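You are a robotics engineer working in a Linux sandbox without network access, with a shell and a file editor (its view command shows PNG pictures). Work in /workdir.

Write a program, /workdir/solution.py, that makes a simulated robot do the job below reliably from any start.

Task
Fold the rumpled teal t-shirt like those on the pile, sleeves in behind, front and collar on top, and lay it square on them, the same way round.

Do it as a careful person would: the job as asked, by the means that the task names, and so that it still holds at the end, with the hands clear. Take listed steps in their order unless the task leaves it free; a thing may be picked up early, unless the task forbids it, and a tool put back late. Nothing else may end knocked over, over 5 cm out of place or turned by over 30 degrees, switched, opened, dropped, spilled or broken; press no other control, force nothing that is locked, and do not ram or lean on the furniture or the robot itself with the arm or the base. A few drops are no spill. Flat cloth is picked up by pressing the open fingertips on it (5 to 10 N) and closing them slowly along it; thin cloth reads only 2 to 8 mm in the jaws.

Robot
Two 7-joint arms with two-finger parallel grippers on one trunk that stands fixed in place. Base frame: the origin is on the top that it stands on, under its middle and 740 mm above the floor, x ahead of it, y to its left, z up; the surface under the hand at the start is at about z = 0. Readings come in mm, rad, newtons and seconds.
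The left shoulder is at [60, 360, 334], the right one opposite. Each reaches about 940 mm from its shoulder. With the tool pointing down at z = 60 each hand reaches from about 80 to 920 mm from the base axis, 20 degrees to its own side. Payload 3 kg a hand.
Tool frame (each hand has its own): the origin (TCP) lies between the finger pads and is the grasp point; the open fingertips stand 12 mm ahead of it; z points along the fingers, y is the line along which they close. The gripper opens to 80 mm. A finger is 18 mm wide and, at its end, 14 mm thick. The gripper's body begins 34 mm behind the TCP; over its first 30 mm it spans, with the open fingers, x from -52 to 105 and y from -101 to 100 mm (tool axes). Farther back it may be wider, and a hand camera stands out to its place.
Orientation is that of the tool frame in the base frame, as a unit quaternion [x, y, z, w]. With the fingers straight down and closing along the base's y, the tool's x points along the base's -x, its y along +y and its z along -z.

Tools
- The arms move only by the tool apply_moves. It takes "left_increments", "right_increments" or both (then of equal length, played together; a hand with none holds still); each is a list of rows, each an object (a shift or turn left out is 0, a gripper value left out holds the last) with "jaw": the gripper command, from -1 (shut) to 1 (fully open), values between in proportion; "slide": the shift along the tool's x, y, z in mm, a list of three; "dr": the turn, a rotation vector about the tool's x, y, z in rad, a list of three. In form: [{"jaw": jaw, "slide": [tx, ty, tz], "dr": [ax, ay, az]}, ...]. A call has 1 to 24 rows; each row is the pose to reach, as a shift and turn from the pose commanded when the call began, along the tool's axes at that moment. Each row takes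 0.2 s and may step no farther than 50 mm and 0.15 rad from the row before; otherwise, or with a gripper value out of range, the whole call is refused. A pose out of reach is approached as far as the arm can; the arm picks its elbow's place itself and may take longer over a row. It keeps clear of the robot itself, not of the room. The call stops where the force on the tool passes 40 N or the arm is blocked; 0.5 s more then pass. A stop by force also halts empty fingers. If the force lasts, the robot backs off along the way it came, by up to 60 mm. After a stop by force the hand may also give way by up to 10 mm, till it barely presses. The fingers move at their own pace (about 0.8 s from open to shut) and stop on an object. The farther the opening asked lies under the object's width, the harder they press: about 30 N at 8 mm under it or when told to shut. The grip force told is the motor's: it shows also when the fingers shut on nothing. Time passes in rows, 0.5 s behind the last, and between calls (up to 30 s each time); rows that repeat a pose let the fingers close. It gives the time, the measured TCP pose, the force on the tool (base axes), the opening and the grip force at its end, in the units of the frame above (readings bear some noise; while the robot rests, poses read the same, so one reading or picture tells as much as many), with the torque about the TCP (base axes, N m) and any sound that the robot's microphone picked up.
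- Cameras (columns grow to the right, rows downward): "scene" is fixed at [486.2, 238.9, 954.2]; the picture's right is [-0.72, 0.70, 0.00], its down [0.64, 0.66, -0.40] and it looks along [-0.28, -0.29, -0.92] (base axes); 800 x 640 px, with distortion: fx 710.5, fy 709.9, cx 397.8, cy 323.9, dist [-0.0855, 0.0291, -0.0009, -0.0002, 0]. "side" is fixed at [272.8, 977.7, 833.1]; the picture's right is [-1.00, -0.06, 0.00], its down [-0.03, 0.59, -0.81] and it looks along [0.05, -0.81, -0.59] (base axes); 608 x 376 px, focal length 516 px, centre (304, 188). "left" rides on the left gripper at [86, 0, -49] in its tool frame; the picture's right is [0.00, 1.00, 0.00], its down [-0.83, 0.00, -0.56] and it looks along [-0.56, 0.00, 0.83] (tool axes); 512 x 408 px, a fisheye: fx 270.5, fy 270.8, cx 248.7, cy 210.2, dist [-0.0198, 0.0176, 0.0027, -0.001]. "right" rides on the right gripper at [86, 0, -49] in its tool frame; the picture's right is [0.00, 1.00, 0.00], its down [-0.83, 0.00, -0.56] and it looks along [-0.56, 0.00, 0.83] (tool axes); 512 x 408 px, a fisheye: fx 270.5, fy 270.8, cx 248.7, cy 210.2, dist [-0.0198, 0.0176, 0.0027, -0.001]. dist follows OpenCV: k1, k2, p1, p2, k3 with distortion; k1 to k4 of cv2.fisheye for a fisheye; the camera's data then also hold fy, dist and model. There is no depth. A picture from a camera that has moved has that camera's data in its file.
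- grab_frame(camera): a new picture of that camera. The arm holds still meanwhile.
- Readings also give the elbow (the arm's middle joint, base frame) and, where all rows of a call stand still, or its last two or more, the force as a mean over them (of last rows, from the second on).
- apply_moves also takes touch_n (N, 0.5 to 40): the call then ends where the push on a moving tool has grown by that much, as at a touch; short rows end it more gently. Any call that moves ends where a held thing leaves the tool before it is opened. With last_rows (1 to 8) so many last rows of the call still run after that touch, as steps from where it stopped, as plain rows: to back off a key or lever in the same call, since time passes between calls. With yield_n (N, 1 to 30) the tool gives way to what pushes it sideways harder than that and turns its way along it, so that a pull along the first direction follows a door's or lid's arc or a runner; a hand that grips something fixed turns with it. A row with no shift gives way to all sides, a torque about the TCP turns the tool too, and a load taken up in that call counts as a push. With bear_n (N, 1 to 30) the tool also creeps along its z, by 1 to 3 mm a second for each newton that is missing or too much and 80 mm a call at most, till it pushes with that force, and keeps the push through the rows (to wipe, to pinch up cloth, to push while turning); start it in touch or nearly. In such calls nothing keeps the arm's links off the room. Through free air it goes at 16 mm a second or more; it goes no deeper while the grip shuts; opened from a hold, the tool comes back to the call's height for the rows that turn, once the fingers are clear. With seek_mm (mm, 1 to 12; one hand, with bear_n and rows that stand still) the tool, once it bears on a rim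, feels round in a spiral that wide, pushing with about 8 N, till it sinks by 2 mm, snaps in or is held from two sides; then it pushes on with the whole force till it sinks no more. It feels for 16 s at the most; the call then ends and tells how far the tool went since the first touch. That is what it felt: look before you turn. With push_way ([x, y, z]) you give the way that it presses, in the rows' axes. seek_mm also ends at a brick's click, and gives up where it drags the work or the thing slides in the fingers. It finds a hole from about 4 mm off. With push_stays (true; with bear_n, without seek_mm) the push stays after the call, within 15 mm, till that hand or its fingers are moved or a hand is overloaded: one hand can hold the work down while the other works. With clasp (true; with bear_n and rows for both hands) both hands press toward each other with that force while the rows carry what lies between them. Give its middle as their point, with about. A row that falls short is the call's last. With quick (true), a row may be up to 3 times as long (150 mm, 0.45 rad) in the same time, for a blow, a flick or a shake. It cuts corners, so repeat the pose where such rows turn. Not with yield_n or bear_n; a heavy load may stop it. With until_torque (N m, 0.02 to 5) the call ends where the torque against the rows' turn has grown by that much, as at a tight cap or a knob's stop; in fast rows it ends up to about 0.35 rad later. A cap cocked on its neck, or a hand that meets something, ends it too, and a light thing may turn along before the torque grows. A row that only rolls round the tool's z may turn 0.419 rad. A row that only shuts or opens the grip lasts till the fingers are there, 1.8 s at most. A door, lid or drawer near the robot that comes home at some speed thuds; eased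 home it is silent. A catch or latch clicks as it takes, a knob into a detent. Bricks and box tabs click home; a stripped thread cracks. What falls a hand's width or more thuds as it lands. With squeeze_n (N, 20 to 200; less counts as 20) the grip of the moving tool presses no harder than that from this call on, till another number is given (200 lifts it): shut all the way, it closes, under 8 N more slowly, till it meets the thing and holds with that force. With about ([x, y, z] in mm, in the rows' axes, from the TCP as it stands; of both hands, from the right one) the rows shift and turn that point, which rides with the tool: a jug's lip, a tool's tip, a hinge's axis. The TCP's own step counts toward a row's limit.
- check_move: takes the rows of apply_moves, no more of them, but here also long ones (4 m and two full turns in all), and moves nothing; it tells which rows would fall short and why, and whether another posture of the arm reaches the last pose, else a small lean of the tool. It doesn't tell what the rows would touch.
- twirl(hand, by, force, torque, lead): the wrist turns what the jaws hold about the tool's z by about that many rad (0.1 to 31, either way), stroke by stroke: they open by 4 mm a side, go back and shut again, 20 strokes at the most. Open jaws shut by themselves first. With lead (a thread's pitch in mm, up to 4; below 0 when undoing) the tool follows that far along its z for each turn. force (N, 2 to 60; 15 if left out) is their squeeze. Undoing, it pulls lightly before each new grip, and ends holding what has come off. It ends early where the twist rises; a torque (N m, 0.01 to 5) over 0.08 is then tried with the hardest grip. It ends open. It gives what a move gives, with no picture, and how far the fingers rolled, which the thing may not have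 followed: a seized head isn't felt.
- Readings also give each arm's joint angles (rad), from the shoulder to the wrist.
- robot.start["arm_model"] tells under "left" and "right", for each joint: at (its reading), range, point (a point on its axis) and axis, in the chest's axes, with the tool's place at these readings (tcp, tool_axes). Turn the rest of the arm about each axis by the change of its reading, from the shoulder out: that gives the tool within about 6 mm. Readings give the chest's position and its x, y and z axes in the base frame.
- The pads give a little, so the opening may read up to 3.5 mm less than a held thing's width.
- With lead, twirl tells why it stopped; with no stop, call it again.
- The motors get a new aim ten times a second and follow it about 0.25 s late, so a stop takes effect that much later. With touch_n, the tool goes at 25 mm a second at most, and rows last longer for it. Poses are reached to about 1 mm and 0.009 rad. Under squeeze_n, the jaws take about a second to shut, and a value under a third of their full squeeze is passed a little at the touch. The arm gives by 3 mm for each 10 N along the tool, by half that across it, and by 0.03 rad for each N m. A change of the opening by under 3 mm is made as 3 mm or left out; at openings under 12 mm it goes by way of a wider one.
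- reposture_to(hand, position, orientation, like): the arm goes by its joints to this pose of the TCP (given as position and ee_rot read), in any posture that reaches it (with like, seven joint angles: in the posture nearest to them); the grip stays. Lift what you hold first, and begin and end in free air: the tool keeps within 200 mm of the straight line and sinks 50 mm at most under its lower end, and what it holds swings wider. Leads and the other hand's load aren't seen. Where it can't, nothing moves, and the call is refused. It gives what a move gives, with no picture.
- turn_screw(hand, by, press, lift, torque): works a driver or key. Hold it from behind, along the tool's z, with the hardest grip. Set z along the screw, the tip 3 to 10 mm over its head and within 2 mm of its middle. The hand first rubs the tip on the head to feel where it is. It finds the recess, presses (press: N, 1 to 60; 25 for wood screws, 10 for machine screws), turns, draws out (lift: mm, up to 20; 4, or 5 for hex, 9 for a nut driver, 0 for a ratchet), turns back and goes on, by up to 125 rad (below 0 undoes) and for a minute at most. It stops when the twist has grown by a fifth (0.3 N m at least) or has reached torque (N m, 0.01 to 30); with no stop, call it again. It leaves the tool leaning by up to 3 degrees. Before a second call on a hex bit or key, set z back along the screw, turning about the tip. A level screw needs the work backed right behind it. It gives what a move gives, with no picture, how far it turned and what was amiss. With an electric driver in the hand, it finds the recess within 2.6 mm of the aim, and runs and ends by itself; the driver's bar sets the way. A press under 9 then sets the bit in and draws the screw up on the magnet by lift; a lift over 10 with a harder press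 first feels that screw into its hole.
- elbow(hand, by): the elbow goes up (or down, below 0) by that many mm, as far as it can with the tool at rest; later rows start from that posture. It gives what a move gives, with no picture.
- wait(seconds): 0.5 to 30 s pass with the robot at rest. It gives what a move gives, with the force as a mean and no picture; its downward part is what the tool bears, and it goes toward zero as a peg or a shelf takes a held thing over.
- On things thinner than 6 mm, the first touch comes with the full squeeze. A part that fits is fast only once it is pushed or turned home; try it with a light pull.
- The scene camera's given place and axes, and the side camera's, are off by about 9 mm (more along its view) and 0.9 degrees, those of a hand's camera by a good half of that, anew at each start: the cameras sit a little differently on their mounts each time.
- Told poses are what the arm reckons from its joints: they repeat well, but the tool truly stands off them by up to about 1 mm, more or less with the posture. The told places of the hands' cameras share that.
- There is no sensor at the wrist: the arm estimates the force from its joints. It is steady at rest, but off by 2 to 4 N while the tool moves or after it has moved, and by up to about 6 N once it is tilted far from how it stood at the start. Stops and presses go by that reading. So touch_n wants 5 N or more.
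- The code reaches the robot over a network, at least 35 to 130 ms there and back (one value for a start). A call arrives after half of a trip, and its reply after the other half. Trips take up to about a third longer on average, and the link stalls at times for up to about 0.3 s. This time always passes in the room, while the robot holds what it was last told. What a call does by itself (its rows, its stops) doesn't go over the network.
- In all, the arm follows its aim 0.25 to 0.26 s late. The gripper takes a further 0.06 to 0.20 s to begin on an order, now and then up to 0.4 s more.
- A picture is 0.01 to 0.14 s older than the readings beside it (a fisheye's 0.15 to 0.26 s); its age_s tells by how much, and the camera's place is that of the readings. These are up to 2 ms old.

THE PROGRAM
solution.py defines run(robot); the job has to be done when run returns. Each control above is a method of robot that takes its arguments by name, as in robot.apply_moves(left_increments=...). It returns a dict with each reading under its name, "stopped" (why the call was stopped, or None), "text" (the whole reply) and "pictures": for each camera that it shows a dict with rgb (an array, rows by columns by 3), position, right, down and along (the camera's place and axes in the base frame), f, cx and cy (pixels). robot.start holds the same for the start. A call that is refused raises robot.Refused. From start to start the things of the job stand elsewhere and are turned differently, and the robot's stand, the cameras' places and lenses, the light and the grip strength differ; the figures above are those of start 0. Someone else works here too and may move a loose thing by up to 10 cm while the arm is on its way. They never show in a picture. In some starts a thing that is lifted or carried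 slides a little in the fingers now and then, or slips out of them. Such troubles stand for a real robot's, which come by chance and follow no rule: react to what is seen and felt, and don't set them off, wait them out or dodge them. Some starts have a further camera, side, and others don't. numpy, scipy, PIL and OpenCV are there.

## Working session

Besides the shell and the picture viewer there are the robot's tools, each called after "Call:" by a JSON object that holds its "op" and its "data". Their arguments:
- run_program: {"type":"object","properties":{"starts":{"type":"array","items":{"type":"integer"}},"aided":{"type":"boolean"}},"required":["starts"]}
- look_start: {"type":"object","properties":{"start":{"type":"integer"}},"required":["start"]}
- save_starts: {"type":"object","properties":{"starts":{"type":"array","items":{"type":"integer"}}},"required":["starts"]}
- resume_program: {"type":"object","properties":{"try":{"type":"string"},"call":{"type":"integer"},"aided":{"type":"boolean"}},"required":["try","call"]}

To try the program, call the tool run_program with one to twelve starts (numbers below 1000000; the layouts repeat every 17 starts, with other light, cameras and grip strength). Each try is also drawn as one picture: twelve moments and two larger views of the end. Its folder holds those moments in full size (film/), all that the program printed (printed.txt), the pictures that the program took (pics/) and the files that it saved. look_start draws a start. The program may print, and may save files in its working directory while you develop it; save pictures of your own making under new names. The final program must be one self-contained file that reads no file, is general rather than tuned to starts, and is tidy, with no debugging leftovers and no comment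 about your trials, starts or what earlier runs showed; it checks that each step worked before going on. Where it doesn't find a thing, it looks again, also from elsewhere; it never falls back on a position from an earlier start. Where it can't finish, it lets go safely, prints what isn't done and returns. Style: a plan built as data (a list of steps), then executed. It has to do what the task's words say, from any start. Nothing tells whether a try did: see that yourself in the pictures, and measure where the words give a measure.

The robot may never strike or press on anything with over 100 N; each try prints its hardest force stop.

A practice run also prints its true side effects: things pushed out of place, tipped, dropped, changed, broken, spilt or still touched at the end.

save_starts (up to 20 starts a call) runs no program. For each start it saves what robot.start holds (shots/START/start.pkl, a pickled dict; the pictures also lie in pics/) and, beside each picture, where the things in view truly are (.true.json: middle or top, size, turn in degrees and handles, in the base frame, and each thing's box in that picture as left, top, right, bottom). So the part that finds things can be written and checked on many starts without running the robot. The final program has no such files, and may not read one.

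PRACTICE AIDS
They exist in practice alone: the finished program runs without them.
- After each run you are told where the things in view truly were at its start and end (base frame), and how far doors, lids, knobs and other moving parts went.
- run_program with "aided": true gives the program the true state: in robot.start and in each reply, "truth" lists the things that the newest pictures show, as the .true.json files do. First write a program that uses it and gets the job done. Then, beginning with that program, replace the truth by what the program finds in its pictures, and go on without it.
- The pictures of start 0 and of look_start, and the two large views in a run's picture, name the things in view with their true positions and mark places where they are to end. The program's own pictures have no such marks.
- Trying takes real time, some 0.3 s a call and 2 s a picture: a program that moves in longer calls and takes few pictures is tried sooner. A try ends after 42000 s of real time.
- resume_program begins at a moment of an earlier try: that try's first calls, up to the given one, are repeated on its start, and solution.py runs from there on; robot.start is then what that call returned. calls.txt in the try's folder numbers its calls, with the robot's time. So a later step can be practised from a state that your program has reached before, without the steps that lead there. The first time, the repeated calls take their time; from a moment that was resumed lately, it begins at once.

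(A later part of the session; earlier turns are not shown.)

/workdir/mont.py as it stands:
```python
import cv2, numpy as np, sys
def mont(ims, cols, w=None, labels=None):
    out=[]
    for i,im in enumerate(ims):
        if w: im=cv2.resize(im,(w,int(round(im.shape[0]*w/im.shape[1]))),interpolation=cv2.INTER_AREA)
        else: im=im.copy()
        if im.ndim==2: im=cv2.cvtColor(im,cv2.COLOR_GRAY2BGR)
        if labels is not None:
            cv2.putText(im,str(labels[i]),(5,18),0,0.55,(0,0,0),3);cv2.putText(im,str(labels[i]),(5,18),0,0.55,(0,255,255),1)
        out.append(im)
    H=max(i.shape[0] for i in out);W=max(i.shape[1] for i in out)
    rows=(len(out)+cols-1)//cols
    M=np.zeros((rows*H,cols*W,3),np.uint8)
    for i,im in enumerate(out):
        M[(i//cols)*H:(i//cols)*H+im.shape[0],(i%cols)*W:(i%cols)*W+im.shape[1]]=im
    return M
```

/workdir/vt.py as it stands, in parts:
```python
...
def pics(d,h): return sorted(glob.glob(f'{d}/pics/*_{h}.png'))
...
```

Call:
{"op": "run_program", "data": {"starts": [70,71,72,73,74,75,77,78,80,81,82,83], "aided": true}}

```text
start 70: the program ran to its end; ended at 104 s after 92 calls; force stops 0; side effects: none; picture: runs/010_start70/film.png
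truly, at the start (base frame, mm): teal t-shirt middle [315.0, -378.0, 11.0], its own corners (two of the hem, then the upper outer ends) [[398.0, -249.0, 2.0], [502.0, -494.0, 2.0], [216.0, -511.0, 3.0], [295.0, -182.0, 1.0]], the middle of its top edge [195.0, -378.0, 3.0], 55% lying open; folded teal t-shirt middle [338.0, 114.0, 31.0], turned 76.0 degrees
truly, at the end (base frame, mm): teal t-shirt middle [352.0, 102.0, 55.0], its own corners (two of the hem, then the upper outer ends) [[235.0, 93.0, 56.0], [254.0, 156.0, 51.0], [335.0, 50.0, 57.0], [373.0, 114.0, 48.0]], the middle of its top edge [257.0, 123.0, 58.0], 27% lying open; folded teal t-shirt middle [338.0, 114.0, 31.0], turned 76.0 degrees; folded blue t-shirt middle [328.0, 115.0, 10.0], turned 73.0 degrees; candle tin middle [430.0, 380.0, 10.0], turned 100.0 degrees; wax bar middle [310.0, 370.0, 9.0], turned 82.0 degrees; green mailer left inner wall middle [405.0, 506.0, 2.0], turned to -0.0 degrees (shut 90.0, open 0.0)
truly, parts that move: green mailer left inner wall turns from 90 (shut) to 0 (open) degrees: -0 at the start, -0 to -0 on the way, -0 at the end; green mailer left wall top turns from 90 (shut) to 0 (open) degrees: -0 at the start, -0 to -0 on the way, -0 at the end; green mailer left outer wall turns from 90 (shut) to 0 (open) degrees: -0 at the start, -0 to -0 on the way, -0 at the end; green mailer left front ear turns from 90 (shut) to 0 (open) degrees: -0 at the start, -0 to -0 on the way, -0 at the end; green mailer left back ear turns from 90 (shut) to 0 (open) degrees: 0 at the start, 0 to 0 on the way, 0 at the end; green mailer left lid wing turns from 90 (shut) to 0 (open) degrees: 0 at the start, 0 to 0 on the way, 0 at the end
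The shirt lies folded on the pile.

start 71: the program ran to its end; ended at 109 s after 92 calls; force stops 0; side effects: none; picture: runs/010_start71/film.png
truly, at the start (base frame, mm): teal t-shirt middle [341.0, -99.0, 11.0], its own corners (two of the hem, then the upper outer ends) [[453.0, 7.0, 2.0], [494.0, -257.0, 2.0], [212.0, -203.0, 3.0], [370.0, 97.0, 1.0]], the middle of its top edge [224.0, -70.0, 3.0], 55% lying open; folded teal t-shirt middle [322.0, 339.0, 31.0], turned 95.0 degrees; folded blue t-shirt middle [310.0, 331.0, 10.0], turned 93.0 degrees
truly, at the end (base frame, mm): teal t-shirt middle [347.0, 337.0, 55.0], its own corners (two of the hem, then the upper outer ends) [[257.0, 303.0, 52.0], [257.0, 363.0, 51.0], [355.0, 296.0, 76.0], [353.0, 320.0, 47.0]], the middle of its top edge [243.0, 314.0, 45.0], 27% lying open; folded teal t-shirt middle [322.0, 339.0, 31.0], turned 95.0 degrees; wax bar middle [360.0, 570.0, 9.0], turned 82.0 degrees; folded blue t-shirt middle [310.0, 331.0, 10.0], turned 93.0 degrees; candle tin middle [480.0, 580.0, 10.0], turned 100.0 degrees; green mailer left inner wall middle [455.0, 706.0, 2.0], turned to -0.0 degrees (shut 90.0, open 0.0); green mailer left wall top middle [455.0, 740.0, 2.0], turned to -0.0 degrees (shut 90.0, open 0.0)
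truly, parts that move: green mailer left lid wing turns from 90 (shut) to 0 (open) degrees: 0 at the start, 0 to 0 on the way, 0 at the end; green mailer left inner wall turns from 90 (shut) to 0 (open) degrees: -0 at the start, -0 to -0 on the way, -0 at the end; green mailer left wall top turns from 90 (shut) to 0 (open) degrees: -0 at the start, -0 to -0 on the way, -0 at the end
The shirt lies folded on the pile.

start 72: the program ran to its end; ended at 115 s after 92 calls; force stops 0; side effects: none; picture: runs/010_start72/film.png
truly, at the start (base frame, mm): teal t-shirt middle [335.0, -301.0, 11.0], its own corners (two of the hem, then the upper outer ends) [[423.0, -176.0, 2.0], [517.0, -425.0, 2.0], [230.0, -430.0, 3.0], [324.0, -104.0, 1.0]], the middle of its top edge [215.0, -297.0, 3.0], 55% lying open; folded teal t-shirt middle [449.0, 172.0, 31.0], turned 90.0 degrees; folded blue t-shirt middle [439.0, 169.0, 10.0], turned 88.0 degrees
truly, at the end (base frame, mm): teal t-shirt middle [466.0, 168.0, 54.0], its own corners (two of the hem, then the upper outer ends) [[369.0, 125.0, 62.0], [366.0, 195.0, 52.0], [453.0, 110.0, 55.0], [454.0, 177.0, 46.0]], the middle of its top edge [365.0, 175.0, 59.0], 26% lying open; folded teal t-shirt middle [449.0, 172.0, 31.0], turned 90.0 degrees; folded blue t-shirt middle [439.0, 169.0, 10.0], turned 88.0 degrees; candle tin middle [480.0, 480.0, 10.0], turned 100.0 degrees; wax bar middle [360.0, 470.0, 9.0], turned 82.0 degrees; green mailer left inner wall middle [455.0, 606.0, 2.0], turned to -0.0 degrees (shut 90.0, open 0.0)
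truly, parts that move: green mailer left inner wall turns from 90 (shut) to 0 (open) degrees: -0 at the start, -0 to -0 on the way, -0 at the end; green mailer left wall top turns from 90 (shut) to 0 (open) degrees: -0 at the start, -0 to -0 on the way, -0 at the end; green mailer left outer wall turns from 90 (shut) to 0 (open) degrees: -0 at the start, -0 to -0 on the way, -0 at the end; green mailer left back ear turns from 90 (shut) to 0 (open) degrees: 0 at the start, 0 to 0 on the way, 0 at the end
The shirt lies folded on the pile.

start 73: the program ran to its end; ended at 112 s after 92 calls; force stops 0; side effects: none; picture: runs/010_start73/film.png
truly, at the start (base frame, mm): teal t-shirt middle [357.0, -290.0, 11.0], its own corners (two of the hem, then the upper outer ends) [[366.0, -136.0, 2.0], [577.0, -299.0, 2.0], [336.0, -454.0, 3.0], [244.0, -128.0, 1.0]], the middle of its top edge [253.0, -349.0, 3.0], 55% lying open; folded teal t-shirt middle [402.0, 224.0, 31.0], turned 113.0 degrees; folded blue t-shirt middle [395.0, 217.0, 10.0], turned 111.0 degrees
truly, at the end (base frame, mm): teal t-shirt middle [412.0, 232.0, 55.0], its own corners (two of the hem, then the upper outer ends) [[336.0, 153.0, 53.0], [296.0, 211.0, 50.0], [422.0, 179.0, 58.0], [419.0, 241.0, 53.0]], the middle of its top edge [320.0, 196.0, 52.0], 26% lying open; folded teal t-shirt middle [402.0, 224.0, 31.0], turned 113.0 degrees; folded blue t-shirt middle [395.0, 217.0, 10.0], turned 111.0 degrees; wax bar middle [360.0, 470.0, 9.0], turned 82.0 degrees; candle tin middle [480.0, 480.0, 10.0], turned 100.0 degrees; green mailer left inner wall middle [455.0, 606.0, 2.0], turned to -0.0 degrees (shut 90.0, open 0.0); green mailer left wall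 top middle [455.0, 640.0, 2.0], turned to -0.0 degrees (shut 90.0, open 0.0)
truly, parts that move: green mailer left inner wall turns from 90 (shut) to 0 (open) degrees: -0 at the start, -0 to -0 on the way, -0 at the end; green mailer left wall top turns from 90 (shut) to 0 (open) degrees: -0 at the start, -0 to -0 on the way, -0 at the end; green mailer left outer wall turns from 90 (shut) to 0 (open) degrees: -0 at the start, -0 to -0 on the way, -0 at the end; green mailer left back ear turns from 90 (shut) to 0 (open) degrees: 0 at the start, 0 to 0 on the way, 0 at the end; green mailer left lid wing turns from 90 (shut) to 0 (open) degrees: 0 at the start, 0 to 0 on the way, 0 at the end
The shirt lies folded on the pile.

start 74: the program ran to its end; ended at 104 s after 91 calls; force stops 0; side effects: none; picture: runs/010_start74/film.png
truly, at the start (base frame, mm): teal t-shirt middle [316.0, -267.0, 11.0], its own corners (two of the hem, then the upper outer ends) [[363.0, -121.0, 2.0], [526.0, -332.0, 2.0], [254.0, -421.0, 3.0], [247.0, -82.0, 1.0]], the middle of its top edge [200.0, -298.0, 3.0], 55% lying open; folded teal t-shirt middle [337.0, 130.0, 31.0], turned 106.0 degrees; folded blue t-shirt middle [327.0, 118.0, 10.0], turned 103.0 degrees
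truly, at the end (base frame, mm): teal t-shirt middle [354.0, 130.0, 54.0], its own corners (two of the hem, then the upper outer ends) [[269.0, 53.0, 56.0], [248.0, 137.0, 56.0], [355.0, 81.0, 55.0], [368.0, 108.0, 47.0]], the middle of its top edge [257.0, 94.0, 50.0], 27% lying open; folded teal t-shirt middle [337.0, 130.0, 31.0], turned 106.0 degrees; folded blue t-shirt middle [327.0, 118.0, 10.0], turned 103.0 degrees; wax bar middle [310.0, 420.0, 9.0], turned 82.0 degrees; candle tin middle [430.0, 430.0, 10.0], turned 100.0 degrees; green mailer left inner wall middle [405.0, 556.0, 2.0], turned to -0.0 degrees (shut 90.0, open 0.0)
truly, parts that move: green mailer left inner wall turns from 90 (shut) to 0 (open) degrees: -0 at the start, -0 to -0 on the way, -0 at the end; green mailer left wall top turns from 90 (shut) to 0 (open) degrees: -0 at the start, -0 to -0 on the way, -0 at the end; green mailer left outer wall turns from 90 (shut) to 0 (open) degrees: -0 at the start, -0 to -0 on the way, -0 at the end; green mailer left front ear turns from 90 (shut) to 0 (open) degrees: -0 at the start, -0 to -0 on the way, -0 at the end; green mailer left back ear turns from 90 (shut) to 0 (open) degrees: 0 at the start, 0 to 0 on the way, 0 at the end
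The shirt lies folded on the pile.

start 75: the program ran to its end; ended at 114 s after 92 calls; force stops 0; side effects: none; picture: runs/010_start75/film.png
truly, at the start (base frame, mm): teal t-shirt middle [296.0, -102.0, 11.0], its own corners (two of the hem, then the upper outer ends) [[340.0, 45.0, 2.0], [508.0, -163.0, 2.0], [237.0, -258.0, 3.0], [223.0, 81.0, 1.0]], the middle of its top edge [181.0, -136.0, 3.0], 55% lying open; folded teal t-shirt middle [280.0, 350.0, 31.0], turned 95.0 degrees; folded blue t-shirt middle [268.0, 342.0, 10.0], turned 93.0 degrees
truly, at the end (base frame, mm): teal t-shirt middle [290.0, 345.0, 54.0], its own corners (two of the hem, then the upper outer ends) [[191.0, 286.0, 60.0], [186.0, 363.0, 61.0], [260.0, 302.0, 62.0], [296.0, 357.0, 47.0]], the middle of its top edge [193.0, 356.0, 60.0], 27% lying open; folded teal t-shirt middle [280.0, 350.0, 31.0], turned 95.0 degrees; wax bar middle [310.0, 570.0, 9.0], turned 82.0 degrees; candle tin middle [430.0, 580.0, 10.0], turned 100.0 degrees; folded blue t-shirt middle [268.0, 342.0, 10.0], turned 93.0 degrees; green mailer left inner wall middle [405.0, 706.0, 2.0], turned to -0.0 degrees (shut 90.0, open 0.0); green mailer left wall top middle [405.0, 740.0, 2.0], turned to -0.0 degrees (shut 90.0, open 0.0); green mailer left outer wall middle [405.0, 775.0, 2.0], turned to -0.0 degrees (shut 90.0, open 0.0); green mailer left back ear middle [329.0, 790.0, 2.0], turned to 0.0 degrees (shut 90.0, open 0.0)
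truly, parts that move: green mailer left inner wall turns from 90 (shut) to 0 (open) degrees: -0 at the start, -0 to -0 on the way, -0 at the end; green mailer left lid wing turns from 90 (shut) to 0 (open) degrees: 0 at the start, 0 to 0 on the way, 0 at the end; green mailer left wall top turns from 90 (shut) to 0 (open) degrees: -0 at the start, -0 to -0 on the way, -0 at the end; green mailer left outer wall turns from 90 (shut) to 0 (open) degrees: -0 at the start, -0 to -0 on the way, -0 at the end; green mailer left back ear turns from 90 (shut) to 0 (open) degrees: 0 at the start, 0 to 0 on the way, 0 at the end
The shirt lies folded on the pile.

start 77: the program ran to its end; ended at 117 s after 92 calls; force stops 0; side effects: none; picture: runs/010_start77/film.png
truly, at the start (base frame, mm): teal t-shirt middle [300.0, -157.0, 11.0], its own corners (two of the hem, then the upper outer ends) [[392.0, -34.0, 2.0], [478.0, -286.0, 2.0], [191.0, -283.0, 3.0], [295.0, 40.0, 1.0]], the middle of its top edge [180.0, -149.0, 3.0], 55% lying open; folded teal t-shirt middle [303.0, 164.0, 31.0], turned 58.0 degrees; folded blue t-shirt middle [294.0, 162.0, 10.0], turned 55.0 degrees
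truly, at the end (base frame, mm): teal t-shirt middle [324.0, 157.0, 54.0], its own corners (two of the hem, then the upper outer ends) [[222.0, 174.0, 50.0], [255.0, 241.0, 45.0], [292.0, 119.0, 56.0], [336.0, 150.0, 46.0]], the middle of its top edge [217.0, 185.0, 50.0], 27% lying open; folded teal t-shirt middle [303.0, 164.0, 31.0], turned 58.0 degrees; folded blue t-shirt middle [294.0, 162.0, 10.0], turned 55.0 degrees; candle tin middle [430.0, 530.0, 10.0], turned 100.0 degrees
truly, parts that move: green mailer left inner wall turns from 90 (shut) to 0 (open) degrees: -0 at the start, -0 to -0 on the way, -0 at the end
The shirt lies folded on the pile.

start 78: the program ran to its end; ended at 111 s after 92 calls; force stops 0; side effects: none; picture: runs/010_start78/film.png
truly, at the start (base frame, mm): teal t-shirt middle [316.0, -314.0, 11.0], its own corners (two of the hem, then the upper outer ends) [[374.0, -172.0, 2.0], [521.0, -394.0, 2.0], [242.0, -462.0, 3.0], [261.0, -124.0, 1.0]], the middle of its top edge [198.0, -336.0, 3.0], 55% lying open; folded teal t-shirt middle [305.0, 182.0, 31.0], turned 63.0 degrees; folded blue t-shirt middle [296.0, 178.0, 10.0], turned 61.0 degrees
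truly, at the end (base frame, mm): teal t-shirt middle [315.0, 172.0, 55.0], its own corners (two of the hem, then the upper outer ends) [[220.0, 190.0, 53.0], [241.0, 244.0, 55.0], [274.0, 131.0, 59.0], [307.0, 185.0, 47.0]], the middle of its top edge [218.0, 214.0, 49.0], 27% lying open; folded teal t-shirt middle [305.0, 182.0, 31.0], turned 63.0 degrees; folded blue t-shirt middle [296.0, 178.0, 10.0], turned 61.0 degrees; wax bar middle [360.0, 470.0, 9.0], turned 82.0 degrees; candle tin middle [480.0, 480.0, 10.0], turned 100.0 degrees
truly, parts that move: green mailer left inner wall turns from 90 (shut) to 0 (open) degrees: -0 at the start, -0 to -0 on the way, -0 at the end; green mailer left wall top turns from 90 (shut) to 0 (open) degrees: -0 at the start, -0 to -0 on the way, -0 at the end; green mailer left outer wall turns from 90 (shut) to 0 (open) degrees: -0 at the start, -0 to -0 on the way, -0 at the end; green mailer left lid wing turns from 90 (shut) to 0 (open) degrees: 0 at the start, 0 to 0 on the way, 0 at the end; green mailer left back ear turns from 90 (shut) to 0 (open) degrees: 0 at the start, 0 to 0 on the way, 0 at the end
The shirt lies folded on the pile.

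start 80: the program ran to its end; ended at 119 s after 92 calls; force stops 0; side effects: none; picture: runs/010_start80/film.png
truly, at the start (base frame, mm): teal t-shirt middle [309.0, -135.0, 11.0], its own corners (two of the hem, then the upper outer ends) [[406.0, -16.0, 2.0], [481.0, -272.0, 2.0], [194.0, -256.0, 3.0], [311.0, 62.0, 1.0]], the middle of its top edge [189.0, -122.0, 3.0], 54% lying open; folded teal t-shirt middle [307.0, 198.0, 31.0], turned 67.0 degrees; folded blue t-shirt middle [298.0, 194.0, 10.0], turned 65.0 degrees
truly, at the end (base frame, mm): teal t-shirt middle [326.0, 189.0, 57.0], its own corners (two of the hem, then the upper outer ends) [[222.0, 157.0, 46.0], [253.0, 265.0, 48.0], [297.0, 146.0, 68.0], [331.0, 185.0, 46.0]], the middle of its top edge [226.0, 193.0, 46.0], 26% lying open; folded teal t-shirt middle [307.0, 198.0, 31.0], turned 67.0 degrees; folded blue t-shirt middle [298.0, 194.0, 10.0], turned 65.0 degrees; candle tin middle [430.0, 530.0, 10.0], turned 100.0 degrees; wax bar middle [310.0, 520.0, 9.0], turned 82.0 degrees
truly, parts that move: green mailer left inner wall turns from 90 (shut) to 0 (open) degrees: -0 at the start, -0 to -0 on the way, -0 at the end
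The shirt lies folded on the pile.

start 81: the program ran to its end; ended at 110 s after 92 calls; force stops 0; side effects: none; picture: runs/010_start81/film.png
truly, at the start (base frame, mm): teal t-shirt middle [341.0, -336.0, 11.0], its own corners (two of the hem, then the upper outer ends) [[409.0, -198.0, 2.0], [539.0, -431.0, 2.0], [256.0, -478.0, 3.0], [300.0, -142.0, 1.0]], the middle of its top edge [221.0, -349.0, 3.0], 55% lying open; folded teal t-shirt middle [297.0, 157.0, 31.0], turned 116.0 degrees
truly, at the end (base frame, mm): teal t-shirt middle [306.0, 175.0, 55.0], its own corners (two of the hem, then the upper outer ends) [[239.0, 75.0, 55.0], [192.0, 143.0, 55.0], [324.0, 130.0, 55.0], [323.0, 183.0, 46.0]], the middle of its top edge [224.0, 118.0, 53.0], 27% lying open; folded teal t-shirt middle [297.0, 157.0, 31.0], turned 116.0 degrees; wax bar middle [360.0, 370.0, 9.0], turned 82.0 degrees; folded blue t-shirt middle [290.0, 152.0, 10.0], turned 113.0 degrees; candle tin middle [480.0, 380.0, 10.0], turned 100.0 degrees; green mailer left inner wall middle [455.0, 506.0, 2.0], turned to -0.0 degrees (shut 90.0, open 0.0); green mailer left wall top middle [455.0, 540.0, 2.0], turned to -0.0 degrees (shut 90.0, open 0.0); green mailer left back ear middle [379.0, 590.0, 2.0], turned to 0.0 degrees (shut 90.0, open 0.0); green mailer left lid wing middle [301.0, 595.0, 2.0], turned to 0.0 degrees (shut 90.0, open 0.0); green mailer left outer wall middle [455.0, 575.0, 2.0], turned to -0.0 degrees (shut 90.0, open 0.0)
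truly, parts that move: green mailer left inner wall turns from 90 (shut) to 0 (open) degrees: -0 at the start, -0 to -0 on the way, -0 at the end; green mailer left wall top turns from 90 (shut) to 0 (open) degrees: -0 at the start, -0 to -0 on the way, -0 at the end; green mailer left outer wall turns from 90 (shut) to 0 (open) degrees: -0 at the start, -0 to -0 on the way, -0 at the end; green mailer left back ear turns from 90 (shut) to 0 (open) degrees: 0 at the start, 0 to 0 on the way, 0 at the end; green mailer left front ear turns from 90 (shut) to 0 (open) degrees: -0 at the start, -0 to -0 on the way, -0 at the end; green mailer left lid wing turns from 90 (shut) to 0 (open) degrees: 0 at the start, 0 to 0 on the way, 0 at the end
The shirt lies folded on the pile.

start 82: the program ran to its end; ended at 112 s after 92 calls; force stops 0; side effects: none; picture: runs/010_start82/film.png
truly, at the start (base frame, mm): teal t-shirt middle [296.0, -153.0, 11.0], its own corners (two of the hem, then the upper outer ends) [[351.0, -9.0, 2.0], [503.0, -228.0, 2.0], [226.0, -303.0, 3.0], [237.0, 36.0, 1.0]], the middle of its top edge [179.0, -178.0, 3.0], 55% lying open; folded teal t-shirt middle [272.0, 221.0, 31.0], turned 116.0 degrees
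truly, at the end (base frame, mm): teal t-shirt middle [286.0, 227.0, 55.0], its own corners (two of the hem, then the upper outer ends) [[214.0, 153.0, 56.0], [171.0, 222.0, 52.0], [290.0, 187.0, 64.0], [287.0, 213.0, 46.0]], the middle of its top edge [203.0, 177.0, 59.0], 27% lying open; folded teal t-shirt middle [272.0, 221.0, 31.0], turned 116.0 degrees; wax bar middle [310.0, 520.0, 9.0], turned 82.0 degrees; folded blue t-shirt middle [265.0, 215.0, 10.0], turned 113.0 degrees; candle tin middle [430.0, 530.0, 10.0], turned 100.0 degrees; green mailer left inner wall middle [405.0, 656.0, 2.0], turned to -0.0 degrees (shut 90.0, open 0.0)
truly, parts that move: green mailer left inner wall turns from 90 (shut) to 0 (open) degrees: -0 at the start, -0 to -0 on the way, -0 at the end
The shirt lies folded on the pile.

start 83: the program ran to its end; ended at 114 s after 92 calls; force stops 0; side effects: none; picture: runs/010_start83/film.png
truly, at the start (base frame, mm): teal t-shirt middle [386.0, -312.0, 11.0], its own corners (two of the hem, then the upper outer ends) [[442.0, -169.0, 2.0], [592.0, -390.0, 2.0], [314.0, -462.0, 3.0], [328.0, -123.0, 1.0]], the middle of its top edge [268.0, -336.0, 3.0], 55% lying open; folded teal t-shirt middle [388.0, 137.0, 31.0], turned 81.0 degrees; folded blue t-shirt middle [378.0, 140.0, 10.0], turned 79.0 degrees
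truly, at the end (base frame, mm): teal t-shirt middle [399.0, 132.0, 54.0], its own corners (two of the hem, then the upper outer ends) [[293.0, 113.0, 63.0], [293.0, 177.0, 62.0], [387.0, 82.0, 60.0], [378.0, 146.0, 52.0]], the middle of its top edge [307.0, 139.0, 58.0], 26% lying open; folded teal t-shirt middle [388.0, 137.0, 31.0], turned 81.0 degrees; folded blue t-shirt middle [378.0, 140.0, 10.0], turned 79.0 degrees; wax bar middle [360.0, 470.0, 9.0], turned 82.0 degrees; candle tin middle [480.0, 480.0, 10.0], turned 100.0 degrees
truly, parts that move: green mailer left inner wall turns from 90 (shut) to 0 (open) degrees: -0 at the start, -0 to -0 on the way, -0 at the end; green mailer left wall top turns from 90 (shut) to 0 (open) degrees: -0 at the start, -0 to -0 on the way, -0 at the end; green mailer left outer wall turns from 90 (shut) to 0 (open) degrees: -0 at the start, -0 to -0 on the way, -0 at the end
The shirt lies folded on the pile.
```

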